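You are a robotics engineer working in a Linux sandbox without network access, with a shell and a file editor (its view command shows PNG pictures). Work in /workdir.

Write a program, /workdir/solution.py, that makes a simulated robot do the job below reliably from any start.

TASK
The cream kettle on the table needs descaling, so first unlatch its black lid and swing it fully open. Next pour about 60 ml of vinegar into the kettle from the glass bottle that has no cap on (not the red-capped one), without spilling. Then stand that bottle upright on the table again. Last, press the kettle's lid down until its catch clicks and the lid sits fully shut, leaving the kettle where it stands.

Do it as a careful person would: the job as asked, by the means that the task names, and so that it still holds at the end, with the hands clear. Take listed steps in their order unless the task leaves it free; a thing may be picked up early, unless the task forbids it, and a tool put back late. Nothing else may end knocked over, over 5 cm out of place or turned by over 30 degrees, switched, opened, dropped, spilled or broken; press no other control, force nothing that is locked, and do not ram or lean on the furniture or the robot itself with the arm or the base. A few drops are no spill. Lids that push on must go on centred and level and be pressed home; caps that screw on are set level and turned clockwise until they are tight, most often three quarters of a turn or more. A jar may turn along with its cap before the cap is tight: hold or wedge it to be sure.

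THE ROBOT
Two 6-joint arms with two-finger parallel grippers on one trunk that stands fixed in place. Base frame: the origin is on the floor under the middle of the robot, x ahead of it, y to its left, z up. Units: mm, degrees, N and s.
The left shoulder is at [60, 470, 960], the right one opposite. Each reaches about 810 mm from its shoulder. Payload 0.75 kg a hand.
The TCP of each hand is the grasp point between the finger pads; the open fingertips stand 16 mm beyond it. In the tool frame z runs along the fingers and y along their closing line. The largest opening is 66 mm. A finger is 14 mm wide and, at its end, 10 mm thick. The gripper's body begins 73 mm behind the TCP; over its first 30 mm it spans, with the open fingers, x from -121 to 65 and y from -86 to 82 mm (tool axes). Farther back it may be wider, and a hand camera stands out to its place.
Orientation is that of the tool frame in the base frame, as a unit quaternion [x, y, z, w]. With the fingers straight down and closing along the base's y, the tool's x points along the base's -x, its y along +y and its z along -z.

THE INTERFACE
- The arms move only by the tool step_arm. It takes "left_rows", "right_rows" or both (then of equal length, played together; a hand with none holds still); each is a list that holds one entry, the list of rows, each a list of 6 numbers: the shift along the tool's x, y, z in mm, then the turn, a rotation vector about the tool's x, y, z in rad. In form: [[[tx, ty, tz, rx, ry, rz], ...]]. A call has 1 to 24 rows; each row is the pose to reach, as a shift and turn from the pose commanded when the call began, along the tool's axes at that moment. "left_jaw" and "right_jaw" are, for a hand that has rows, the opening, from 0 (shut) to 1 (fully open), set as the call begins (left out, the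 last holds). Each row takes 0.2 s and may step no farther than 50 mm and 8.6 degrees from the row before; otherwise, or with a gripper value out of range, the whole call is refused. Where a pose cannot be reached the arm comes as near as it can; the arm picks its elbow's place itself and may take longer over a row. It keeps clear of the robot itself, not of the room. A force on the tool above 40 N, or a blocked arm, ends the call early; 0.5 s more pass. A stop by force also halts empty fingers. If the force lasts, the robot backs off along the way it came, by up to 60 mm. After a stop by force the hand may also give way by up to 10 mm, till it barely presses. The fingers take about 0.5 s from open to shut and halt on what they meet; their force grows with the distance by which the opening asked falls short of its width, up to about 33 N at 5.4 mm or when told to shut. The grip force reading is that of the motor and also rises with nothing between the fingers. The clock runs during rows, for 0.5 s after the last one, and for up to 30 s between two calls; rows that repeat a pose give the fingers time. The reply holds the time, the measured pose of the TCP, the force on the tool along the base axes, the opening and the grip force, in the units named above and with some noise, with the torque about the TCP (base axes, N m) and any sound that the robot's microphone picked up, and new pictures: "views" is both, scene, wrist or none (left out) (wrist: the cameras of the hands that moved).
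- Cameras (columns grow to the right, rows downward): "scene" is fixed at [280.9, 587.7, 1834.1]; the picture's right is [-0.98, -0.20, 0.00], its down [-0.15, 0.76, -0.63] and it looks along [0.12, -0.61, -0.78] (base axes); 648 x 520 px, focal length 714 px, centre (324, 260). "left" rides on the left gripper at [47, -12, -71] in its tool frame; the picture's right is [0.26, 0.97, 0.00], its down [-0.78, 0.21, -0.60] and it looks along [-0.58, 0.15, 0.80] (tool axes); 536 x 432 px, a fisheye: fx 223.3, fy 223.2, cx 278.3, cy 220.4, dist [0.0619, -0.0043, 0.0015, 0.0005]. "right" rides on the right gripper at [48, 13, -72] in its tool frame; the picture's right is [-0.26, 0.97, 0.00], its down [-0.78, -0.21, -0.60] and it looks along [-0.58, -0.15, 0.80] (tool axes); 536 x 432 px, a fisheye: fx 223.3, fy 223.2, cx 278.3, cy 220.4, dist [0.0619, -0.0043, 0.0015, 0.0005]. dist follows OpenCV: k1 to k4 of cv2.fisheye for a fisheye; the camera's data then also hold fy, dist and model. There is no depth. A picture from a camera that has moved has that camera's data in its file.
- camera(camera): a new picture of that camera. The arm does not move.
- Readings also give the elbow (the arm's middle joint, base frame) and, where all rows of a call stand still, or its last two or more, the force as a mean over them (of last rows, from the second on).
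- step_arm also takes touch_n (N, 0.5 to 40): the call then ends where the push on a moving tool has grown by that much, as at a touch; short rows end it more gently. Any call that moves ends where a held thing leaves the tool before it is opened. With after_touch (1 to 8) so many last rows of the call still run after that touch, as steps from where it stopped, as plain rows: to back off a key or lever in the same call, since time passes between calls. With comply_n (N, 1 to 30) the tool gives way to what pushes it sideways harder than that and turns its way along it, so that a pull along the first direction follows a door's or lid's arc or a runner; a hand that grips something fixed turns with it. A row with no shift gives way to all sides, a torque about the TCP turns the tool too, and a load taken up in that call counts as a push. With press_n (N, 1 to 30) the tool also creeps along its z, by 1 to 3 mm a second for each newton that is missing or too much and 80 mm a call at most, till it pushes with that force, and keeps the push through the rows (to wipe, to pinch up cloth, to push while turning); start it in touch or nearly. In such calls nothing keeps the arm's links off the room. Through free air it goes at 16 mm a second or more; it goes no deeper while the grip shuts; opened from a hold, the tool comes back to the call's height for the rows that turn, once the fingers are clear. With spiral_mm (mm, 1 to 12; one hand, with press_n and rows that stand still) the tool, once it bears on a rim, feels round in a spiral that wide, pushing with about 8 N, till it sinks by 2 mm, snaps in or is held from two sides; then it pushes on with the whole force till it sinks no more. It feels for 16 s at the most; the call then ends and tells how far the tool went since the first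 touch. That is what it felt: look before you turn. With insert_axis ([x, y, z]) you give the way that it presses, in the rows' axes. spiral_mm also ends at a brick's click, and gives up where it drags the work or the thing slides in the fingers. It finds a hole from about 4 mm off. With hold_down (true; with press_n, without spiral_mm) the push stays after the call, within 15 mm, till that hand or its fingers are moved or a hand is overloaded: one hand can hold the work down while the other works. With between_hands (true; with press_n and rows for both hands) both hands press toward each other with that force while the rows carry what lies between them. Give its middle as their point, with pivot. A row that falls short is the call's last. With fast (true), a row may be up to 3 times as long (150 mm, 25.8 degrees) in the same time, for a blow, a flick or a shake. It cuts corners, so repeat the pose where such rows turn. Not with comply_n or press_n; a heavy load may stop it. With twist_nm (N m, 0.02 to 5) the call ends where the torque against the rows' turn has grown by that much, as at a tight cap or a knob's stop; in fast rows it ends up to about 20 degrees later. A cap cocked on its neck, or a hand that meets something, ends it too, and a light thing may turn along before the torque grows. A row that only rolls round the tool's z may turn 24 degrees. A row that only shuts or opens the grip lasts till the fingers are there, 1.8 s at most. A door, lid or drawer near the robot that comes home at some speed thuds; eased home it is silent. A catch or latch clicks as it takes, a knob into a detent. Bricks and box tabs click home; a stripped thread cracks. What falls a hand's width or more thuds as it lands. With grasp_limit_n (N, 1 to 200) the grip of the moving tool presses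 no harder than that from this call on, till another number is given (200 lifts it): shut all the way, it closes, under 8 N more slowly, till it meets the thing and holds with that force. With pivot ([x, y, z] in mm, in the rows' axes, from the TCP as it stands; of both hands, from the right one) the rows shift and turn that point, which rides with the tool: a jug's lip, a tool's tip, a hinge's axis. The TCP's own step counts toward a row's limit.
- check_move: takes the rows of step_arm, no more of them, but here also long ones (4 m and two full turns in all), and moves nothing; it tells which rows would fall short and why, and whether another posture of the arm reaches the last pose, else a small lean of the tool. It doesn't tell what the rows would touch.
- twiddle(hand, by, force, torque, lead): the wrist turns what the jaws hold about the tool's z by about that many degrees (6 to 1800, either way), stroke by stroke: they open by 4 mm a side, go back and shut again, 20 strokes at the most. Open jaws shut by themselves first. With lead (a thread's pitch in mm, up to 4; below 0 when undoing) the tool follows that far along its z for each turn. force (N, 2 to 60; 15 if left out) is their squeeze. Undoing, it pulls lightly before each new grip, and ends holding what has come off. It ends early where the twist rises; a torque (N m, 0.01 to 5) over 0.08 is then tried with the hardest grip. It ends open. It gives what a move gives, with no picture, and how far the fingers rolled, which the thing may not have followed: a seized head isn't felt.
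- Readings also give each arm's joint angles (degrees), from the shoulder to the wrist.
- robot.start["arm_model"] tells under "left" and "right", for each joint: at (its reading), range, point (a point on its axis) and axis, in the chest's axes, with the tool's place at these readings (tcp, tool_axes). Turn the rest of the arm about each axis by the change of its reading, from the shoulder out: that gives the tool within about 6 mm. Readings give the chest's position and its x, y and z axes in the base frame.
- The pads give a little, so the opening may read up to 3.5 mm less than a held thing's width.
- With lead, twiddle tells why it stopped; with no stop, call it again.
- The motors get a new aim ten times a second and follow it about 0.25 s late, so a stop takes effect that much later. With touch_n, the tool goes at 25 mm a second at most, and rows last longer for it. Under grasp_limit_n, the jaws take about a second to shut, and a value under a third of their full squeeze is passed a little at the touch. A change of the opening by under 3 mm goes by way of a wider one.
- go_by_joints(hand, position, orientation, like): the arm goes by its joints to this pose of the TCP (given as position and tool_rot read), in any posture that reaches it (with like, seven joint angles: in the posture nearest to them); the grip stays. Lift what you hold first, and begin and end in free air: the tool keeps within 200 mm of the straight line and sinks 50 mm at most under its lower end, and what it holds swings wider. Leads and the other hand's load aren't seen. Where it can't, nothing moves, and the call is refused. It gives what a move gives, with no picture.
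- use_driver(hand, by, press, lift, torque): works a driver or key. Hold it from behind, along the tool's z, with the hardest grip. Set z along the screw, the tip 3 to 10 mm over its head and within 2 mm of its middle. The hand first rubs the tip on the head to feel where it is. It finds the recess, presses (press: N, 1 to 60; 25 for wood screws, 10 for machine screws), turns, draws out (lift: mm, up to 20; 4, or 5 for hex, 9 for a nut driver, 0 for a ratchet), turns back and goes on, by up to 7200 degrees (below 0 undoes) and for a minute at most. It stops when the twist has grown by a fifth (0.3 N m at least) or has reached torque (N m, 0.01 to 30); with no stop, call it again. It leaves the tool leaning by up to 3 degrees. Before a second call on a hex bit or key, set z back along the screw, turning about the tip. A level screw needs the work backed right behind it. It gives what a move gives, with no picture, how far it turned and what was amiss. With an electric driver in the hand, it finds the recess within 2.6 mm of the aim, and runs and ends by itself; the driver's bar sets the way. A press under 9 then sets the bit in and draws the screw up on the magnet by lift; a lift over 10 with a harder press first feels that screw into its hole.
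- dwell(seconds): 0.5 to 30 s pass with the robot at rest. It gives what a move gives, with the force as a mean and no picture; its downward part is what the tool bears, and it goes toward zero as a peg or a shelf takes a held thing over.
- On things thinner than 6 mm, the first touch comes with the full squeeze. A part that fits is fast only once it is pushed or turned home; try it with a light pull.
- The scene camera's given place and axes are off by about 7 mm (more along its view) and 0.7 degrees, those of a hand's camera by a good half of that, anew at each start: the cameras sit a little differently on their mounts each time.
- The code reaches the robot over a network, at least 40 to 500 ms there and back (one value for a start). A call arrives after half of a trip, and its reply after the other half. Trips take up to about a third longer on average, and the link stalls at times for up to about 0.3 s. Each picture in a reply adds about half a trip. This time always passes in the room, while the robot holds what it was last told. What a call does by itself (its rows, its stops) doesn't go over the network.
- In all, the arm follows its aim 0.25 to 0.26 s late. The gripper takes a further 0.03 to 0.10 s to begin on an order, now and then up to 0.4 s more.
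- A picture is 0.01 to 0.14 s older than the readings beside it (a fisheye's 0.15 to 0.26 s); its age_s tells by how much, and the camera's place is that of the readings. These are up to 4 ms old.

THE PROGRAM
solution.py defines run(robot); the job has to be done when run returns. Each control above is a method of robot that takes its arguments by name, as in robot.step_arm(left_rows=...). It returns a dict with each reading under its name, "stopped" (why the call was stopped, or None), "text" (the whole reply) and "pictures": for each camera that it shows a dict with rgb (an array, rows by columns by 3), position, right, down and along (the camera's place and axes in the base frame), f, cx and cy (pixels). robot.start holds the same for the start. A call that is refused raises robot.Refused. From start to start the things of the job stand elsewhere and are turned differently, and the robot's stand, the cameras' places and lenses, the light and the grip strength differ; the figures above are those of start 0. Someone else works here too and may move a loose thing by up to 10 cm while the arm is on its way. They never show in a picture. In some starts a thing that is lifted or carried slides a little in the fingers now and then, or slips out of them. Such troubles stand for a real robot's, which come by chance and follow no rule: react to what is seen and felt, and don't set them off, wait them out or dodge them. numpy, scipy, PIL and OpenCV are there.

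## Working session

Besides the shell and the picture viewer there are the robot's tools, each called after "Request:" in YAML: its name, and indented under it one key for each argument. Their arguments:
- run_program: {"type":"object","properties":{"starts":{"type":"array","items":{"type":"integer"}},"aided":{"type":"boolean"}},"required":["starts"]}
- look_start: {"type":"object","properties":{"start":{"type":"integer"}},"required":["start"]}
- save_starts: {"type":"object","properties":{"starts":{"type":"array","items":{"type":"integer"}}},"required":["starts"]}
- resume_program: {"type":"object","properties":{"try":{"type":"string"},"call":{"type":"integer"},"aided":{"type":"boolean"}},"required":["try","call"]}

Start 0 reads:
clock: 0.0
left_position: [300.4, 470.6, 1157.5]
left_tool_rot: [0.0, 1.0, 0.0, -0.004]
left_wrist_force: [-0.1, 0.3, 0.9]
left_ft_torque: [0.03, 0.0, 0.02]
left_opening: 66.1
left_finger_force: 0.1
left_joint angles: [-0.2, -19.2, 0.0, 90.9, 0.0, 108.9, -0.2]
left_elbow: [16.3, 471.1, 1262.6]
right_position: [300.7, -469.7, 1157.9]
right_tool_rot: [-0.002, 1.0, 0.001, -0.003]
right_wrist_force: [-0.4, -0.1, -0.7]
right_ft_torque: [-0.03, 0.03, -0.05]
right_opening: 66.0
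right_finger_force: 0.1
right_joint angles: [0.0, -19.2, 0.0, 90.8, 0.1, 108.9, -0.2]
right_elbow: [16.4, -472.1, 1262.1]
chest position: [-0.0, -0.0, 960.1]
chest axes: [[1.0, 0.0, 0.0], [0.0, 1.0, 0.0], [0.0, 0.0, 1.0]]
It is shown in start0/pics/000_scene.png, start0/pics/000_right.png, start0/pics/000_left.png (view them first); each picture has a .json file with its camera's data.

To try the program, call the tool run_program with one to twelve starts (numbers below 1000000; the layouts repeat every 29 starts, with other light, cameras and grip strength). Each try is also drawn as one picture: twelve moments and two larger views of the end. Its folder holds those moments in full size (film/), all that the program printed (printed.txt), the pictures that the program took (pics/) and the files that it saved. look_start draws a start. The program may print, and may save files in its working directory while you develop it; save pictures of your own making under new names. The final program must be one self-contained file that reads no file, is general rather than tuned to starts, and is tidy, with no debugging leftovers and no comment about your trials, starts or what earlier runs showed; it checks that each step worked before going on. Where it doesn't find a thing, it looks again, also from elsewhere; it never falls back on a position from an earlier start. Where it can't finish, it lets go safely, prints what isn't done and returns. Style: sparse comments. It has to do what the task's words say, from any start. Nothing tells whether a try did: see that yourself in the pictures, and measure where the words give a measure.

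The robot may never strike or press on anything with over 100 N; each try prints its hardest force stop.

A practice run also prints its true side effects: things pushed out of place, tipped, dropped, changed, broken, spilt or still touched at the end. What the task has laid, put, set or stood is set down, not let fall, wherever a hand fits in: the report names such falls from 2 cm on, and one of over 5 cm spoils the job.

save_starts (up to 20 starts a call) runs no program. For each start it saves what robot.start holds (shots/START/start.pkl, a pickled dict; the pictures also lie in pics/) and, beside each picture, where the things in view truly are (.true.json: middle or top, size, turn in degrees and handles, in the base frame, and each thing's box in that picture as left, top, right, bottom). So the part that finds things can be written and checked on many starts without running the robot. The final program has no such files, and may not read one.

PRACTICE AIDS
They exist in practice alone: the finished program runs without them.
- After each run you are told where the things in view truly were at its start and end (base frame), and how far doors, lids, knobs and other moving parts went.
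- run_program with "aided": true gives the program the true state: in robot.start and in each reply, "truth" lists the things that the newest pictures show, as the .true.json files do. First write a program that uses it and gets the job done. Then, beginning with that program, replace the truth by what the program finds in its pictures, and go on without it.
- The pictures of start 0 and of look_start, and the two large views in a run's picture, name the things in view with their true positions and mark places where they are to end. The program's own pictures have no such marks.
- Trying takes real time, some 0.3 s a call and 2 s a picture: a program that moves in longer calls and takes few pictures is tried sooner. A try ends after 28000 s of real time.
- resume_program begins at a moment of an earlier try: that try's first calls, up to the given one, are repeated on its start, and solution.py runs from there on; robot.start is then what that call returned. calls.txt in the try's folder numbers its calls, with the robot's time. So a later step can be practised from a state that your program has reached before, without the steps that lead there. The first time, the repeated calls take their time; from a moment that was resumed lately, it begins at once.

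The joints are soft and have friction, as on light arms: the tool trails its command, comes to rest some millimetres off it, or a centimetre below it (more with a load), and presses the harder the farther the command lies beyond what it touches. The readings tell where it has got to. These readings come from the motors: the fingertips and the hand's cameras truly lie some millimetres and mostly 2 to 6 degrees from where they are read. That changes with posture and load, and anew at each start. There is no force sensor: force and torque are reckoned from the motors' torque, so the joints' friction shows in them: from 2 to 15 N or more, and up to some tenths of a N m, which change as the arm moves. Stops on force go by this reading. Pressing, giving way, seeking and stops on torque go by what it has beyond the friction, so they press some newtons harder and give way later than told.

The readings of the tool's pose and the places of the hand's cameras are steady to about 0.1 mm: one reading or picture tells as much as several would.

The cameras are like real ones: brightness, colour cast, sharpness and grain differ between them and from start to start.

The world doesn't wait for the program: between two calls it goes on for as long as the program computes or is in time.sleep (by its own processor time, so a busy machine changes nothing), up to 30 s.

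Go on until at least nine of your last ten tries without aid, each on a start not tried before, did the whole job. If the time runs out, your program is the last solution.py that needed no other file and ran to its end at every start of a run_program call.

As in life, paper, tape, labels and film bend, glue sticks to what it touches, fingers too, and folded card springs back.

```bash
cd /workdir; ls -laR . | head -50; cat start0/pics/*.json; nproc; free -g; python3 -c "import cv2, scipy, numpy; print(cv2.__version__, scipy.__version__, numpy.__version__)"
```

```text
.:
total 16
drwxr-xr-x  4 agent agent 4096 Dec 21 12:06 .
drwxr-xr-x 22 root  root  4096 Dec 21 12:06 ..
drwxr-xr-x  2 agent agent 4096 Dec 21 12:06 pics
drwxr-xr-x  3 agent agent 4096 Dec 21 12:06 start0

./pics:
total 8
drwxr-xr-x 2 agent agent 4096 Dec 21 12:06 .
drwxr-xr-x 4 agent agent 4096 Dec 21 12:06 ..

./start0:
total 12
drwxr-xr-x 3 agent agent 4096 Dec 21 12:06 .
drwxr-xr-x 4 agent agent 4096 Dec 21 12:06 ..
drwxr-xr-x 2 agent agent 4096 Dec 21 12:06 pics

./start0/pics:
total 948
drwxr-xr-x 2 agent agent   4096 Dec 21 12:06 .
drwxr-xr-x 3 agent agent   4096 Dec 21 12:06 ..
-rw-r--r-- 1 agent agent    266 Jan  1  1970 000_left.json
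-rw-r--r-- 1 agent agent 275985 Jan  1  1970 000_left.png
-rw-r--r-- 1 agent agent    275 Jan  1  1970 000_right.json
-rw-r--r-- 1 agent agent 264655 Jan  1  1970 000_right.png
-rw-r--r-- 1 agent agent    197 Jan  1  1970 000_scene.json
-rw-r--r-- 1 agent agent 402540 Jan  1  1970 000_scene.png
{"position": [253.4, 459.0, 1228.5], "right": [-0.257, 0.9664, 0.001], "down": [0.7805, 0.2068, 0.59], "along": [0.57, 0.1524, -0.8074], "f": 223.3, "cx": 278.3, "cy": 220.4, "fy": 223.2, "dist": [0.0619, -0.0043, 0.0015, 0.0005], "model": "fisheye", "age_s": 0.197}{"position": [252.9, -455.9, 1231.1], "right": [0.2515, 0.9679, -0.0011], "down": [0.7807, -0.2022, 0.5913], "along": [0.5722, -0.1495, -0.8064], "f": 223.3, "cx": 278.3, "cy": 220.4, "fy": 223.2, "dist": [0.0619, -0.0043, 0.0015, 0.0005], "model": "fisheye", "age_s": 0.223}{"position": [280.9, 587.7, 1834.1], "right": [-0.9805, -0.1965, 0.0], "down": [-0.1531, 0.7643, -0.6264], "along": [0.1231, -0.6142, -0.7795], "f": 714.3, "cx": 324.0, "cy": 260.0, "age_s": 0.062}2
               total        used        free      shared  buff/cache   available
Mem:               3           0           3           0           0           3
Swap:              0           0           0
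4.12.0 1.16.1 2.3.5
```

View /workdir/start0/pics/000_scene.png

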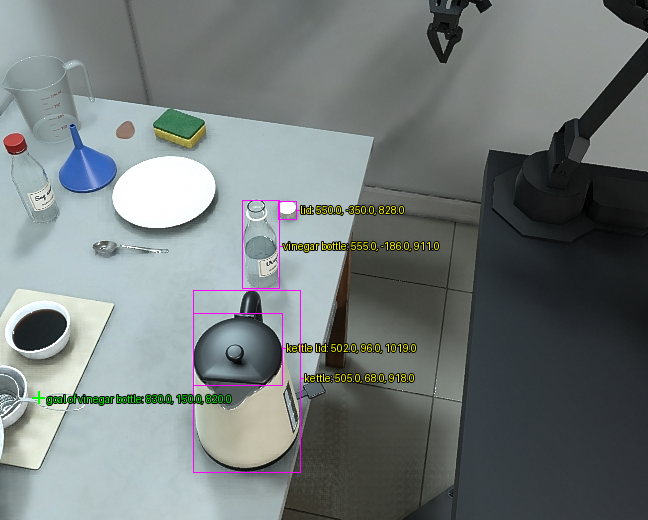

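View /workdir/start0/pics/000_right.png

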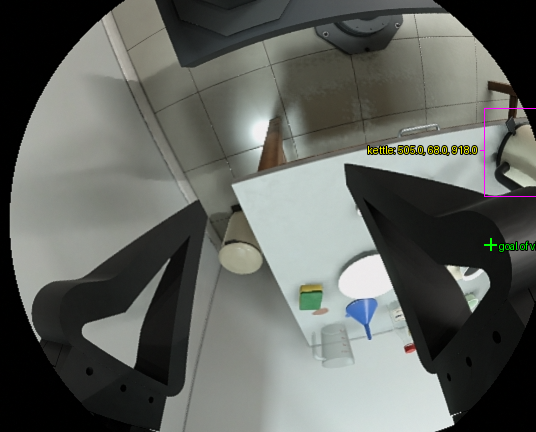

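View /workdir/start0/pics/000_left.png

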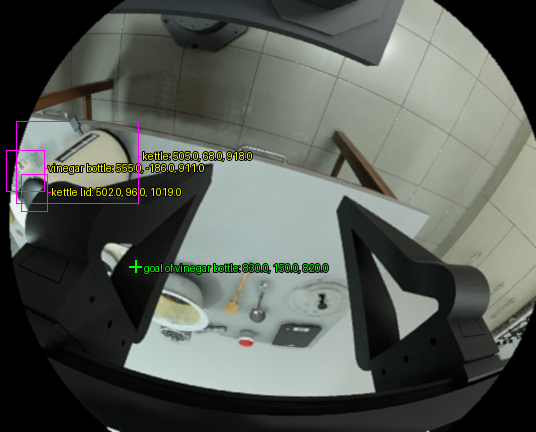

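Request:
save_starts:
  starts: [0,1,2,3,4,5,6,7,8,9,10,11,12,13,14,15,16,17,18,19]

```text
shots/0: start.pkl, pics/000_scene.true.json, pics/000_right.true.json, pics/000_left.true.json
shots/1: start.pkl, pics/000_scene.true.json, pics/000_right.true.json, pics/000_left.true.json
shots/2: start.pkl, pics/000_scene.true.json, pics/000_right.true.json, pics/000_left.true.json
shots/3: start.pkl, pics/000_scene.true.json, pics/000_right.true.json, pics/000_left.true.json
shots/4: start.pkl, pics/000_scene.true.json, pics/000_right.true.json, pics/000_left.true.json
shots/5: start.pkl, pics/000_scene.true.json, pics/000_right.true.json, pics/000_left.true.json
shots/6: start.pkl, pics/000_scene.true.json, pics/000_right.true.json, pics/000_left.true.json
shots/7: start.pkl, pics/000_scene.true.json, pics/000_right.true.json, pics/000_left.true.json
shots/8: start.pkl, pics/000_scene.true.json, pics/000_right.true.json, pics/000_left.true.json
shots/9: start.pkl, pics/000_scene.true.json, pics/000_right.true.json, pics/000_left.true.json
shots/10: start.pkl, pics/000_scene.true.json, pics/000_right.true.json, pics/000_left.true.json
shots/11: start.pkl, pics/000_scene.true.json, pics/000_right.true.json, pics/000_left.true.json
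shots/12: start.pkl, pics/000_scene.true.json, pics/000_right.true.json, pics/000_left.true.json
shots/13: start.pkl, pics/000_scene.true.json, pics/000_right.true.json, pics/000_left.true.json
shots/14: start.pkl, pics/000_scene.true.json, pics/000_right.true.json, pics/000_left.true.json
shots/15: start.pkl, pics/000_scene.true.json, pics/000_right.true.json, pics/000_left.true.json
shots/16: start.pkl, pics/000_scene.true.json, pics/000_right.true.json, pics/000_left.true.json
shots/17: start.pkl, pics/000_scene.true.json, pics/000_right.true.json, pics/000_left.true.json
shots/18: start.pkl, pics/000_scene.true.json, pics/000_right.true.json, pics/000_left.true.json
shots/19: start.pkl, pics/000_scene.true.json, pics/000_right.true.json, pics/000_left.true.json
```

Request:
save_starts:
  starts: [20,21,22,23,24,25,26,27,28,29,30,31,32,33,34,35,36,37,38,39]

```text
shots/20: start.pkl, pics/000_scene.true.json, pics/000_right.true.json, pics/000_left.true.json
shots/21: start.pkl, pics/000_scene.true.json, pics/000_right.true.json, pics/000_left.true.json
shots/22: start.pkl, pics/000_scene.true.json, pics/000_right.true.json, pics/000_left.true.json
shots/23: start.pkl, pics/000_scene.true.json, pics/000_right.true.json, pics/000_left.true.json
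shots/24: start.pkl, pics/000_scene.true.json, pics/000_right.true.json, pics/000_left.true.json
shots/25: start.pkl, pics/000_scene.true.json, pics/000_right.true.json, pics/000_left.true.json
shots/26: start.pkl, pics/000_scene.true.json, pics/000_right.true.json, pics/000_left.true.json
shots/27: start.pkl, pics/000_scene.true.json, pics/000_right.true.json, pics/000_left.true.json
shots/28: start.pkl, pics/000_scene.true.json, pics/000_right.true.json, pics/000_left.true.json
shots/29: start.pkl, pics/000_scene.true.json, pics/000_right.true.json, pics/000_left.true.json
shots/30: start.pkl, pics/000_scene.true.json, pics/000_right.true.json, pics/000_left.true.json
shots/31: start.pkl, pics/000_scene.true.json, pics/000_right.true.json, pics/000_left.true.json
shots/32: start.pkl, pics/000_scene.true.json, pics/000_right.true.json, pics/000_left.true.json
shots/33: start.pkl, pics/000_scene.true.json, pics/000_right.true.json, pics/000_left.true.json
shots/34: start.pkl, pics/000_scene.true.json, pics/000_right.true.json, pics/000_left.true.json
shots/35: start.pkl, pics/000_scene.true.json, pics/000_right.true.json, pics/000_left.true.json
shots/36: start.pkl, pics/000_scene.true.json, pics/000_right.true.json, pics/000_left.true.json
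shots/37: start.pkl, pics/000_scene.true.json, pics/000_right.true.json, pics/000_left.true.json
shots/38: start.pkl, pics/000_scene.true.json, pics/000_right.true.json, pics/000_left.true.json
shots/39: start.pkl, pics/000_scene.true.json, pics/000_right.true.json, pics/000_left.true.json
```

```bash
cd /workdir; ls -R shots/0; cat shots/0/pics/000_scene.true.json; echo; python3 -c "
import pickle,pprint
s=pickle.load(open('shots/0/start.pkl','rb'))
for k,v in s.items():
    if k=='pictures':
        for c,p in v.items(): print(c,{a:(b if a!='rgb' else b.shape) for a,b in p.items()})
    else: print(k,':',v)
"
```

```text
shots/0:
pics
start.pkl

shots/0/pics:
000_left.json
000_left.png
000_left.true.json
000_right.json
000_right.png
000_right.true.json
000_scene.json
000_scene.png
000_scene.true.json
{"time_s": 0.0, "things": [{"name": "kettle lid", "centre": [502.0, 96.0, 1019.0], "handles": [[499.0, 112.0, 1042.0]], "moves": "turns", "axis": [0.99, 0.13, 0.0], "pivot": [509.0, 38.0, 1019.0], "now": -0.0, "shut_open": [0.0, 82.0], "box": [193, 313, 282, 385]}, {"name": "vinegar bottle", "centre": [555.0, -186.0, 911.0], "size": [58.0, 58.0, 183.0], "yaw": -105.0, "tilt": 0, "foot_top_z": [820.0, 1003.0], "box": [242, 200, 279, 288]}, {"name": "kettle", "centre": [505.0, 68.0, 918.0], "size": [219.0, 156.0, 196.0], "yaw": -82.0, "tilt": 0, "foot_top_z": [820.0, 1016.0], "handles": [[517.0, -25.0, 933.0]], "box": [193, 290, 300, 472]}, {"name": "work table", "top": [830.0, 150.0, 820.0], "size": [1480.0, 780.0], "yaw": -90.0}, {"name": "lid", "centre": [550.0, -350.0, 828.0], "size": [35.0, 35.0, 16.0], "yaw": -90.0, "tilt": 0, "foot_top_z": [820.0, 836.0], "box": [278, 201, 296, 219]}]}
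stopped : None
text : clock: 0.0
left_position: [300.4, 470.6, 1157.5]
left_tool_rot: [0.0, 1.0, 0.0, -0.004]
left_wrist_force: [-0.1, 0.3, 0.9]
left_ft_torque: [0.03, 0.0, 0.02]
left_opening: 66.1
left_finger_force: 0.1
left_joint angles: [-0.2, -19.2, 0.0, 90.9, 0.0, 108.9, -0.2]
left_elbow: [16.3, 471.1, 1262.6]
right_position: [300.7, -469.7, 1157.9]
right_tool_rot: [-0.002, 1.0, 0.001, -0.003]
right_wrist_force: [-0.4, -0.1, -0.7]
right_ft_torque: [-0.03, 0.03, -0.05]
right_opening: 66.0
right_finger_force: 0.1
right_joint angles: [0.0, -19.2, 0.0, 90.8, 0.1, 108.9, -0.2]
right_elbow: [16.4, -472.1, 1262.1]
chest position: [-0.0, -0.0, 960.1]
chest axes: [[1.0, 0.0, 0.0], [0.0, 1.0, 0.0], [0.0, 0.0, 1.0]]
clock : 0.0
left_position : [300.4, 470.6, 1157.5]
left_tool_rot : [0.0, 1.0, 0.0, -0.004]
left_wrist_force : [-0.1, 0.3, 0.9]
left_ft_torque : [0.03, 0.0, 0.02]
left_opening : 66.1
left_finger_force : 0.1
left_joint angles : [-0.2, -19.2, 0.0, 90.9, 0.0, 108.9, -0.2]
left_elbow : [16.3, 471.1, 1262.6]
right_position : [300.7, -469.7, 1157.9]
right_tool_rot : [-0.002, 1.0, 0.001, -0.003]
right_wrist_force : [-0.4, -0.1, -0.7]
right_ft_torque : [-0.03, 0.03, -0.05]
right_opening : 66.0
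right_finger_force : 0.1
right_joint angles : [0.0, -19.2, 0.0, 90.8, 0.1, 108.9, -0.2]
right_elbow : [16.4, -472.1, 1262.1]
chest position : [-0.0, -0.0, 960.1]
chest axes : [[1.0, 0.0, 0.0], [0.0, 1.0, 0.0], [0.0, 0.0, 1.0]]
scene {'position': array([ 280.9,  587.7, 1834.1]), 'right': array([-0.9805, -0.1965,  0.    ]), 'down': array([-0.1531,  0.7643, -0.6264]), 'along': array([ 0.1231, -0.6142, -0.7795]), 'f': 714.3, 'cx': 324.0, 'cy': 260.0, 'age_s': 0.062, 'rgb': (520, 648, 3)}
right {'position': array([ 252.9, -455.9, 1231.1]), 'right': array([ 0.2515,  0.9679, -0.0011]), 'down': array([ 0.7807, -0.2022,  0.5913]), 'along': array([ 0.5722, -0.1495, -0.8064]), 'f': 223.3, 'cx': 278.3, 'cy': 220.4, 'fy': 223.2, 'dist': array([ 0.0619, -0.0043,  0.0015,  0.0005]), 'model': 'fisheye', 'age_s': 0.223, 'rgb': (432, 536, 3)}
left {'position': array([ 253.4,  459. , 1228.5]), 'right': array([-0.257 ,  0.9664,  0.001 ]), 'down': array([0.7805, 0.2068, 0.59  ]), 'along': array([ 0.57  ,  0.1524, -0.8074]), 'f': 223.3, 'cx': 278.3, 'cy': 220.4, 'fy': 223.2, 'dist': array([ 0.0619, -0.0043,  0.0015,  0.0005]), 'model': 'fisheye', 'age_s': 0.197, 'rgb': (432, 536, 3)}
arm_model : {'left': {'at': [-0.17, -19.23, 0.0, 90.89, 0.02, 108.86, -0.23], 'range': [[-175.0, 175.0], [-104.0, 70.0], [0.0, 0.0], [2.0, 178.0], [-175.0, 175.0], [-105.0, 126.0], [-175.0, 175.0]], 'point': [[60.0, 470.0, -48.0], [60.0, 470.0, 0.0], [60.0, 470.0, 0.0], [17.4, 469.9, 302.9], [207.2, 470.4, 365.8], [302.2, 470.7, 397.3], [301.2, 470.7, 292.5]], 'axis': [[0.0, 0.0, -1.0], [-0.0029, 1.0, 0.0], [0.0, 0.0, 0.0], [-0.0029, 1.0, 0.0], [-0.9492, -0.0028, -0.3147], [-0.0028, 1.0, -0.0003], [0.009, 0.0004, 1.0]], 'slides': [False, False, False, False, False, False, False], 'tcp': [300.4, 470.6, 197.5], 'tool_axes':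 [[-1.0, 0.0004, 0.0082], [0.0004, 1.0, -0.0004], [-0.0082, -0.0004, -1.0]]}, 'right': {'at': [0.03, -19.22, 0.0, 90.78, 0.08, 108.89, -0.16], 'range': [[-175.0, 175.0], [-104.0, 70.0], [0.0, 0.0], [2.0, 178.0], [-175.0, 175.0], [-105.0, 126.0], [-175.0, 175.0]], 'point': [[60.0, -470.0, -48.1], [60.0, -470.0, 0.0], [60.0, -470.0, 0.0], [17.5, -470.0, 302.9], [207.2, -469.9, 366.1], [302.1, -469.9, 397.8], [301.2, -469.7, 293.0]], 'axis': [[0.0, 0.0, 1.0], [-0.0006, 1.0, 0.0], [0.0, 0.0, 0.0], [-0.0006, 1.0, 0.0], [0.9487, 0.0006, 0.3163], [-0.001, 1.0, 0.0013], [-0.0078, 0.0013, -1.0]], 'slides': [False, False, False, False, False, False, False], 'tcp': [300.6, -469.6, 198.0], 'tool_axes': [[-1.0, -0.003, 0.007], [-0.003, 1.0, 0.0014], [-0.007, 0.0013, -1.0]]}}
```

```bash
cd /workdir; mkdir -p work; cat > work/summ.py <<'E'
import json,pickle,numpy as np,cv2,glob
for i in range(40):
    t={}
    for c in ['left','right','scene']:
        for th in json.load(open(f'shots/{i}/pics/000_{c}.true.json'))['things']: t[th['name']]=th
    s=pickle.load(open(f'shots/{i}/start.pkl','rb'))
    k=t.get('kettle',{});b=t.get('vinegar bottle',{});l=t.get('kettle lid',{})
    print(i,'K',k.get('centre'),k.get('size'),k.get('yaw'),'| B',b.get('centre'),b.get('size'),'| tab',t['work table']['top'],t['work table']['yaw'],'lid',l.get('shut_open'),'cap',t.get('lid',{}).get('centre'), s['pictures']['scene']['position'],s['chest position'], [n for n in t if n not in('kettle','vinegar bottle','kettle lid','work table','lid')])
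ims=[]
for i in range(40):
    s=pickle.load(open(f'shots/{i}/start.pkl','rb'))
    im=s['pictures']['scene']['rgb'][:,:,::-1].copy()
    cv2.putText(im,str(i),(10,30),0,1,(0,0,255),2)
    ims.append(cv2.resize(im,(648,520)))
for j in range(0,36,6):
    cv2.imwrite(f'work/m{j//6}.png',np.vstack([np.hstack(ims[j:j+3]),np.hstack(ims[j+3:j+6])]))
E
python3 work/summ.py
```

```text
0 K [505.0, 68.0, 918.0] [219.0, 156.0, 196.0] -82.0 | B [555.0, -186.0, 911.0] [58.0, 58.0, 183.0] | tab [830.0, 150.0, 820.0] -90.0 lid [0.0, 82.0] cap [550.0, -350.0, 828.0] [ 280.9  587.7 1834.1] [-0.0, -0.0, 960.1] []
1 K [374.0, 140.0, 918.0] [219.0, 156.0, 196.0] -103.0 | B [422.0, -151.0, 911.0] [58.0, 58.0, 183.0] | tab [680.0, 200.0, 820.0] -90.0 lid [0.0, 82.0] cap [400.0, -300.0, 828.0] [-285.7  299.  1556.3] [-0.1, 0.2, 960.0] ['kettle switch']
2 K [373.0, 150.0, 918.0] [219.0, 156.0, 196.0] 55.0 | B [271.0, -98.0, 911.0] [58.0, 58.0, 183.0] | tab [630.0, 200.0, 820.0] -90.0 lid [0.0, 82.0] cap [350.0, -300.0, 828.0] [ 268.9 -128.5 2035.3] [0.1, -0.2, 960.0] []
3 K [389.0, 180.0, 918.0] [219.0, 156.0, 196.0] 120.0 | B [476.0, -323.0, 911.0] [58.0, 58.0, 183.0] | tab [680.0, 150.0, 820.0] -90.0 lid [0.0, 82.0] cap [400.0, -350.0, 828.0] [-280.   503.1 1595.1] [-0.1, 0.1, 960.1] ['kettle switch']
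4 K [404.0, 49.0, 918.0] [219.0, 156.0, 196.0] 72.0 | B [366.0, -197.0, 911.0] [58.0, 58.0, 183.0] | tab [630.0, 150.0, 820.0] -90.0 lid [0.0, 82.0] cap [350.0, -350.0, 828.0] [ 787.8  295.7 1854.7] [0.0, -0.1, 960.0] []
5 K [367.0, 100.0, 918.0] [219.0, 156.0, 196.0] -123.0 | B [352.0, -111.0, 911.0] [58.0, 58.0, 183.0] | tab [630.0, 250.0, 820.0] -90.0 lid [0.0, 82.0] cap [350.0, -250.0, 828.0] [-262.3  314.1 1538.3] [0.0, 0.0, 960.1] ['kettle switch']
6 K [391.0, 86.0, 918.0] [219.0, 156.0, 196.0] -102.0 | B [276.0, -105.0, 911.0] [58.0, 58.0, 183.0] | tab [630.0, 200.0, 820.0] -90.0 lid [0.0, 82.0] cap [350.0, -300.0, 828.0] [ 640.7 -683.  1555.8] [0.2, 0.1, 960.1] ['kettle switch']
7 K [438.0, 22.0, 918.0] [219.0, 156.0, 196.0] -119.0 | B [487.0, -250.0, 911.0] [58.0, 58.0, 183.0] | tab [680.0, 100.0, 820.0] -90.0 lid [0.0, 82.0] cap [400.0, -400.0, 828.0] [ 469.4  550.4 1856.4] [0.0, -0.2, 960.0] []
8 K [429.0, 35.0, 918.0] [219.0, 156.0, 196.0] -82.0 | B [469.0, -165.0, 911.0] [58.0, 58.0, 183.0] | tab [680.0, 100.0, 820.0] -90.0 lid [0.0, 82.0] cap [400.0, -400.0, 828.0] [ -42.   571.7 1732.1] [-0.0, 0.1, 960.1] []
9 K [375.0, 137.0, 918.0] [219.0, 156.0, 196.0] 81.0 | B [455.0, -178.0, 911.0] [58.0, 58.0, 183.0] | tab [680.0, 100.0, 820.0] -90.0 lid [0.0, 82.0] cap [400.0, -400.0, 828.0] [ 254.7  616.3 1801.9] [-0.0, 0.1, 959.9] []Traceback (most recent call last):
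  File "/workdir/work/summ.py", line 8, in <module>
    print(i,'K',k.get('centre'),k.get('size'),k.get('yaw'),'| B',b.get('centre'),b.get('size'),'| tab',t['work table']['top'],t['work table']['yaw'],'lid',l.get('shut_open'),'cap',t.get('lid',{}).get('centre'), s['pictures']['scene']['position'],s['chest position'], [n for n in t if n not in('kettle','vinegar bottle','kettle lid','work table','lid')])
                                                                                                       ~^^^^^^^^^^^^^^
KeyError: 'work table'
```

```bash
cd /workdir; sed -i "s/t\['work table'\]\['top'\],t\['work table'\]\['yaw'\]/t.get('work table',{}).get('top')/" work/summ.py; python3 work/summ.py; cat shots/1/pics/000_scene.true.json
```

```text
0 K [505.0, 68.0, 918.0] [219.0, 156.0, 196.0] -82.0 | B [555.0, -186.0, 911.0] [58.0, 58.0, 183.0] | tab [830.0, 150.0, 820.0] lid [0.0, 82.0] cap [550.0, -350.0, 828.0] [ 280.9  587.7 1834.1] [-0.0, -0.0, 960.1] []
1 K [374.0, 140.0, 918.0] [219.0, 156.0, 196.0] -103.0 | B [422.0, -151.0, 911.0] [58.0, 58.0, 183.0] | tab [680.0, 200.0, 820.0] lid [0.0, 82.0] cap [400.0, -300.0, 828.0] [-285.7  299.  1556.3] [-0.1, 0.2, 960.0] ['kettle switch']
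2 K [373.0, 150.0, 918.0] [219.0, 156.0, 196.0] 55.0 | B [271.0, -98.0, 911.0] [58.0, 58.0, 183.0] | tab [630.0, 200.0, 820.0] lid [0.0, 82.0] cap [350.0, -300.0, 828.0] [ 268.9 -128.5 2035.3] [0.1, -0.2, 960.0] []
3 K [389.0, 180.0, 918.0] [219.0, 156.0, 196.0] 120.0 | B [476.0, -323.0, 911.0] [58.0, 58.0, 183.0] | tab [680.0, 150.0, 820.0] lid [0.0, 82.0] cap [400.0, -350.0, 828.0] [-280.   503.1 1595.1] [-0.1, 0.1, 960.1] ['kettle switch']
4 K [404.0, 49.0, 918.0] [219.0, 156.0, 196.0] 72.0 | B [366.0, -197.0, 911.0] [58.0, 58.0, 183.0] | tab [630.0, 150.0, 820.0] lid [0.0, 82.0] cap [350.0, -350.0, 828.0] [ 787.8  295.7 1854.7] [0.0, -0.1, 960.0] []
5 K [367.0, 100.0, 918.0] [219.0, 156.0, 196.0] -123.0 | B [352.0, -111.0, 911.0] [58.0, 58.0, 183.0] | tab [630.0, 250.0, 820.0] lid [0.0, 82.0] cap [350.0, -250.0, 828.0] [-262.3  314.1 1538.3] [0.0, 0.0, 960.1] ['kettle switch']
6 K [391.0, 86.0, 918.0] [219.0, 156.0, 196.0] -102.0 | B [276.0, -105.0, 911.0] [58.0, 58.0, 183.0] | tab [630.0, 200.0, 820.0] lid [0.0, 82.0] cap [350.0, -300.0, 828.0] [ 640.7 -683.  1555.8] [0.2, 0.1, 960.1] ['kettle switch']
7 K [438.0, 22.0, 918.0] [219.0, 156.0, 196.0] -119.0 | B [487.0, -250.0, 911.0] [58.0, 58.0, 183.0] | tab [680.0, 100.0, 820.0] lid [0.0, 82.0] cap [400.0, -400.0, 828.0] [ 469.4  550.4 1856.4] [0.0, -0.2, 960.0] []
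8 K [429.0, 35.0, 918.0] [219.0, 156.0, 196.0] -82.0 | B [469.0, -165.0, 911.0] [58.0, 58.0, 183.0] | tab [680.0, 100.0, 820.0] lid [0.0, 82.0] cap [400.0, -400.0, 828.0] [ -42.   571.7 1732.1] [-0.0, 0.1, 960.1] []
9 K [375.0, 137.0, 918.0] [219.0, 156.0, 196.0] 81.0 | B [455.0, -178.0, 911.0] [58.0, 58.0, 183.0] | tab [680.0, 100.0, 820.0] lid [0.0, 82.0] cap [400.0, -400.0, 828.0] [ 254.7  616.3 1801.9] [-0.0, 0.1, 959.9] []
10 K [373.0, 1.0, 918.0] [219.0, 156.0, 196.0] -58.0 | B [434.0, -323.0, 911.0] [58.0, 58.0, 183.0] | tab None lid [0.0, 82.0] cap [350.0, -350.0, 828.0] [ 884.8  866.4 1838.7] [-0.1, -0.3, 959.9] []
11 K [522.0, 53.0, 918.0] [219.0, 156.0, 196.0] 137.0 | B [579.0, -188.0, 911.0] [58.0, 58.0, 183.0] | tab [780.0, 100.0, 820.0] lid [0.0, 82.0] cap [500.0, -400.0, 828.0] [ 562.  709. 1732.] [0.1, -0.1, 960.1] []
12 K [409.0, 89.0, 918.0] [219.0, 156.0, 196.0] -96.0 | B [443.0, -183.0, 911.0] [58.0, 58.0, 183.0] | tab [680.0, 200.0, 820.0] lid [0.0, 82.0] cap [400.0, -300.0, 828.0] [ 621.9  691.1 2143.2] [-0.1, 0.1, 960.0] []
13 K [414.0, 76.0, 918.0] [219.0, 156.0, 196.0] -94.0 | B [441.0, -220.0, 911.0] [58.0, 58.0, 183.0] | tab None lid [0.0, 82.0] cap [450.0, -300.0, 828.0] [ 495.1  594.9 1802.3] [0.1, -0.0, 959.8] []
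14 K [430.0, 146.0, 918.0] [219.0, 156.0, 196.0] 84.0 | B [387.0, -215.0, 911.0] [58.0, 58.0, 183.0] | tab [680.0, 100.0, 820.0] lid [0.0, 82.0] cap [400.0, -400.0, 828.0] [-213.1  534.2 1633.7] [-0.0, -0.2, 960.0] []
15 K [484.0, 77.0, 918.0] [219.0, 156.0, 196.0] -71.0 | B [558.0, -151.0, 911.0] [58.0, 58.0, 183.0] | tab [780.0, 100.0, 820.0] lid [0.0, 82.0] cap [500.0, -400.0, 828.0] [-288.6  738.1 1896.1] [0.1, -0.1, 960.1] []
16 K [319.0, 92.0, 918.0] [219.0, 156.0, 196.0] -87.0 | B [419.0, -239.0, 911.0] [58.0, 58.0, 183.0] | tab None lid [0.0, 82.0] cap [350.0, -350.0, 828.0] [-217.1  636.6 1578.9] [0.1, -0.1, 960.1] []
17 K [491.0, 138.0, 918.0] [219.0, 156.0, 196.0] 58.0 | B [517.0, -204.0, 911.0] [58.0, 58.0, 183.0] | tab None lid [0.0, 82.0] cap [450.0, -350.0, 828.0] [ 948.2  512.2 1694.3] [0.1, -0.1, 960.1] []
18 K [439.0, -27.0, 918.0] [219.0, 156.0, 196.0] -13.0 | B [303.0, -283.0, 911.0] [58.0, 58.0, 183.0] | tab None lid [0.0, 82.0] cap [350.0, -350.0, 828.0] [ 779.7  428.7 1789.3] [0.1, -0.0, 960.1] []
19 K [481.0, 105.0, 918.0] [219.0, 156.0, 196.0] 77.0 | B [464.0, -225.0, 911.0] [58.0, 58.0, 183.0] | tab None lid [0.0, 82.0] cap [500.0, -400.0, 828.0] [ 914.   570.8 1640.5] [0.1, -0.0, 960.1] []
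20 K [382.0, 140.0, 918.0] [219.0, 156.0, 196.0] 139.0 | B [441.0, -222.0, 911.0] [58.0, 58.0, 183.0] | tab [680.0, 150.0, 820.0] lid [0.0, 82.0] cap [400.0, -350.0, 828.0] [-158.3  615.3 1614.4] [-0.1, 0.0, 960.0] ['kettle switch']
21 K [299.0, 91.0, 918.0] [219.0, 156.0, 196.0] 77.0 | B [393.0, -166.0, 911.0] [58.0, 58.0, 183.0] | tab [630.0, 150.0, 820.0] lid [0.0, 82.0] cap [350.0, -350.0, 828.0] [ 196.7  649.7 1774.4] [0.0, 0.1, 959.9] []
22 K [439.0, 7.0, 918.0] [219.0, 156.0, 196.0] -79.0 | B [374.0, -411.0, 911.0] [58.0, 58.0, 183.0] | tab None lid [0.0, 82.0] cap [400.0, -500.0, 828.0] [ 683.   706.7 1589.3] [0.0, -0.1, 960.0] []
23 K [419.0, 101.0, 918.0] [219.0, 156.0, 196.0] -132.0 | B [366.0, -150.0, 911.0] [58.0, 58.0, 183.0] | tab None lid [0.0, 82.0] cap [400.0, -300.0, 828.0] [-361.5  835.5 1765.8] [0.1, -0.1, 960.1] ['kettle switch']
24 K [408.0, 159.0, 918.0] [219.0, 156.0, 196.0] -23.0 | B [416.0, -185.0, 911.0] [58.0, 58.0, 183.0] | tab None lid [0.0, 82.0] cap [400.0, -300.0, 828.0] [ 876.   556.2 1607.9] [0.0, 0.1, 959.9] []
25 K [397.0, 70.0, 918.0] [219.0, 156.0, 196.0] 15.0 | B [447.0, -85.0, 911.0] [58.0, 58.0, 183.0] | tab None lid [0.0, 82.0] cap [400.0, -300.0, 828.0] [ 792.4  647.2 1559.8] [0.1, -0.0, 960.0] []
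26 K [500.0, 73.0, 918.0] [219.0, 156.0, 196.0] -39.0 | B [465.0, -222.0, 911.0] [58.0, 58.0, 183.0] | tab None lid [0.0, 82.0] cap [500.0, -300.0, 828.0] [ 969.2  273.8 1828.9] [0.1, -0.0, 959.9] []
27 K [493.0, 90.0, 918.0] [219.0, 156.0, 196.0] -13.0 | B [495.0, -214.0, 911.0] [58.0, 58.0, 183.0] | tab None lid [0.0, 82.0] cap [450.0, -350.0, 828.0] [  53.2  645.  1690.3] [-0.0, 0.1, 960.0] []
28 K [397.0, 77.0, 918.0] [219.0, 156.0, 196.0] 79.0 | B [545.0, 8.0, 911.0] [58.0, 58.0, 183.0] | tab None lid [0.0, 82.0] cap [400.0, -250.0, 828.0] [-297.8  637.  2006.8] [-0.1, 0.0, 959.9] []
29 K [505.0, 68.0, 918.0] [219.0, 156.0, 196.0] -82.0 | B [555.0, -186.0, 911.0] [58.0, 58.0, 183.0] | tab [830.0, 150.0, 820.0] lid [0.0, 82.0] cap [550.0, -350.0, 828.0] [ 369.8  553.4 1873. ] [-0.1, 0.0, 960.0] []
30 K [374.0, 140.0, 918.0] [219.0, 156.0, 196.0] -103.0 | B [422.0, -151.0, 911.0] [58.0, 58.0, 183.0] | tab [680.0, 200.0, 820.0] lid [0.0, 82.0] cap [400.0, -300.0, 828.0] [ 710.7  654.5 1932.1] [-0.0, 0.0, 960.1] ['kettle switch']
31 K [373.0, 150.0, 918.0] [219.0, 156.0, 196.0] 55.0 | B [271.0, -98.0, 911.0] [58.0, 58.0, 183.0] | tab [630.0, 200.0, 820.0] lid [0.0, 82.0] cap [350.0, -300.0, 828.0] [ 923.6  607.1 1822. ] [-0.1, 0.0, 960.2] ['kettle switch']
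32 K [389.0, 180.0, 918.0] [219.0, 156.0, 196.0] 120.0 | B [476.0, -323.0, 911.0] [58.0, 58.0, 183.0] | tab [680.0, 150.0, 820.0] lid [0.0, 82.0] cap [400.0, -350.0, 828.0] [ -67.   531.6 1761.4] [-0.0, 0.1, 959.9] ['kettle switch']
33 K [404.0, 49.0, 918.0] [219.0, 156.0, 196.0] 72.0 | B [366.0, -197.0, 911.0] [58.0, 58.0, 183.0] | tab [630.0, 150.0, 820.0] lid [0.0, 82.0] cap [350.0, -350.0, 828.0] [ 457.2  627.6 1781.6] [-0.1, -0.0, 960.2] []
34 K [367.0, 100.0, 918.0] [219.0, 156.0, 196.0] -123.0 | B [352.0, -111.0, 911.0] [58.0, 58.0, 183.0] | tab [630.0, 250.0, 820.0] lid [0.0, 82.0] cap [350.0, -250.0, 828.0] [-270.8  843.7 1880.1] [0.2, -0.1, 959.9] []
35 K [391.0, 86.0, 918.0] [219.0, 156.0, 196.0] -102.0 | B [276.0, -105.0, 911.0] [58.0, 58.0, 183.0] | tab [630.0, 200.0, 820.0] lid [0.0, 82.0] cap [350.0, -300.0, 828.0] [ 811.8 -345.6 1666.2] [-0.1, -0.2, 960.0] ['kettle switch']
36 K [438.0, 22.0, 918.0] [219.0, 156.0, 196.0] -119.0 | B [487.0, -250.0, 911.0] [58.0, 58.0, 183.0] | tab [680.0, 100.0, 820.0] lid [0.0, 82.0] cap [400.0, -400.0, 828.0] [-124.2  574.2 1651.1] [0.0, 0.2, 960.0] []
37 K [429.0, 35.0, 918.0] [219.0, 156.0, 196.0] -82.0 | B [469.0, -165.0, 911.0] [58.0, 58.0, 183.0] | tab [680.0, 100.0, 820.0] lid [0.0, 82.0] cap [400.0, -400.0, 828.0] [-160.  -627.  1564.4] [-0.0, -0.2, 959.8] []
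38 K [375.0, 137.0, 918.0] [219.0, 156.0, 196.0] 81.0 | B [455.0, -178.0, 911.0] [58.0, 58.0, 183.0] | tab None lid [0.0, 82.0] cap [400.0, -400.0, 828.0] [ 920.5  518.1 1566.6] [-0.0, -0.1, 959.9] []
39 K [373.0, 1.0, 918.0] [219.0, 156.0, 196.0] -58.0 | B [434.0, -323.0, 911.0] [58.0, 58.0, 183.0] | tab None lid [0.0, 82.0] cap [350.0, -350.0, 828.0] [ 771.3  635.3 1585.9] [0.0, 0.0, 960.0] []
{"time_s": 0.0, "things": [{"name": "kettle lid", "centre": [381.0, 168.0, 1019.0], "handles": [[384.0, 184.0, 1042.0]], "moves": "turns", "axis": [0.97, -0.23, 0.0], "pivot": [367.0, 111.0, 1019.0], "now": -0.0, "shut_open": [0.0, 82.0], "box": [79, 318, 176, 386]}, {"name": "vinegar bottle", "centre": [422.0, -151.0, 911.0], "size": [58.0, 58.0, 183.0], "yaw": 135.0, "tilt": 0, "foot_top_z": [820.0, 1003.0], "box": [315, 261, 354, 376]}, {"name": "kettle", "centre": [374.0, 140.0, 918.0], "size": [219.0, 156.0, 196.0], "yaw": -103.0, "tilt": 0, "foot_top_z": [820.0, 1016.0], "handles": [[352.0, 49.0, 933.0]], "box": [46, 337, 241, 515]}, {"name": "work table", "top": [680.0, 200.0, 820.0], "size": [1480.0, 780.0], "yaw": -90.0}, {"name": "lid", "centre": [400.0, -300.0, 828.0], "size": [35.0, 35.0, 16.0], "yaw": -90.0, "tilt": 0, "foot_top_z": [820.0, 836.0], "box": [408, 327, 430, 348]}, {"name": "kettle switch", "centre": [274.0, 139.0, 842.0], "handles": [[270.0, 138.0, 846.0]], "moves": "turns", "axis": [0.29, -0.96, 0.0], "pivot": [312.0, 150.0, 842.0], "now": -0.0, "shut_open": [0.0, 14.0], "box": [173, 484, 209, 516]}]}
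```

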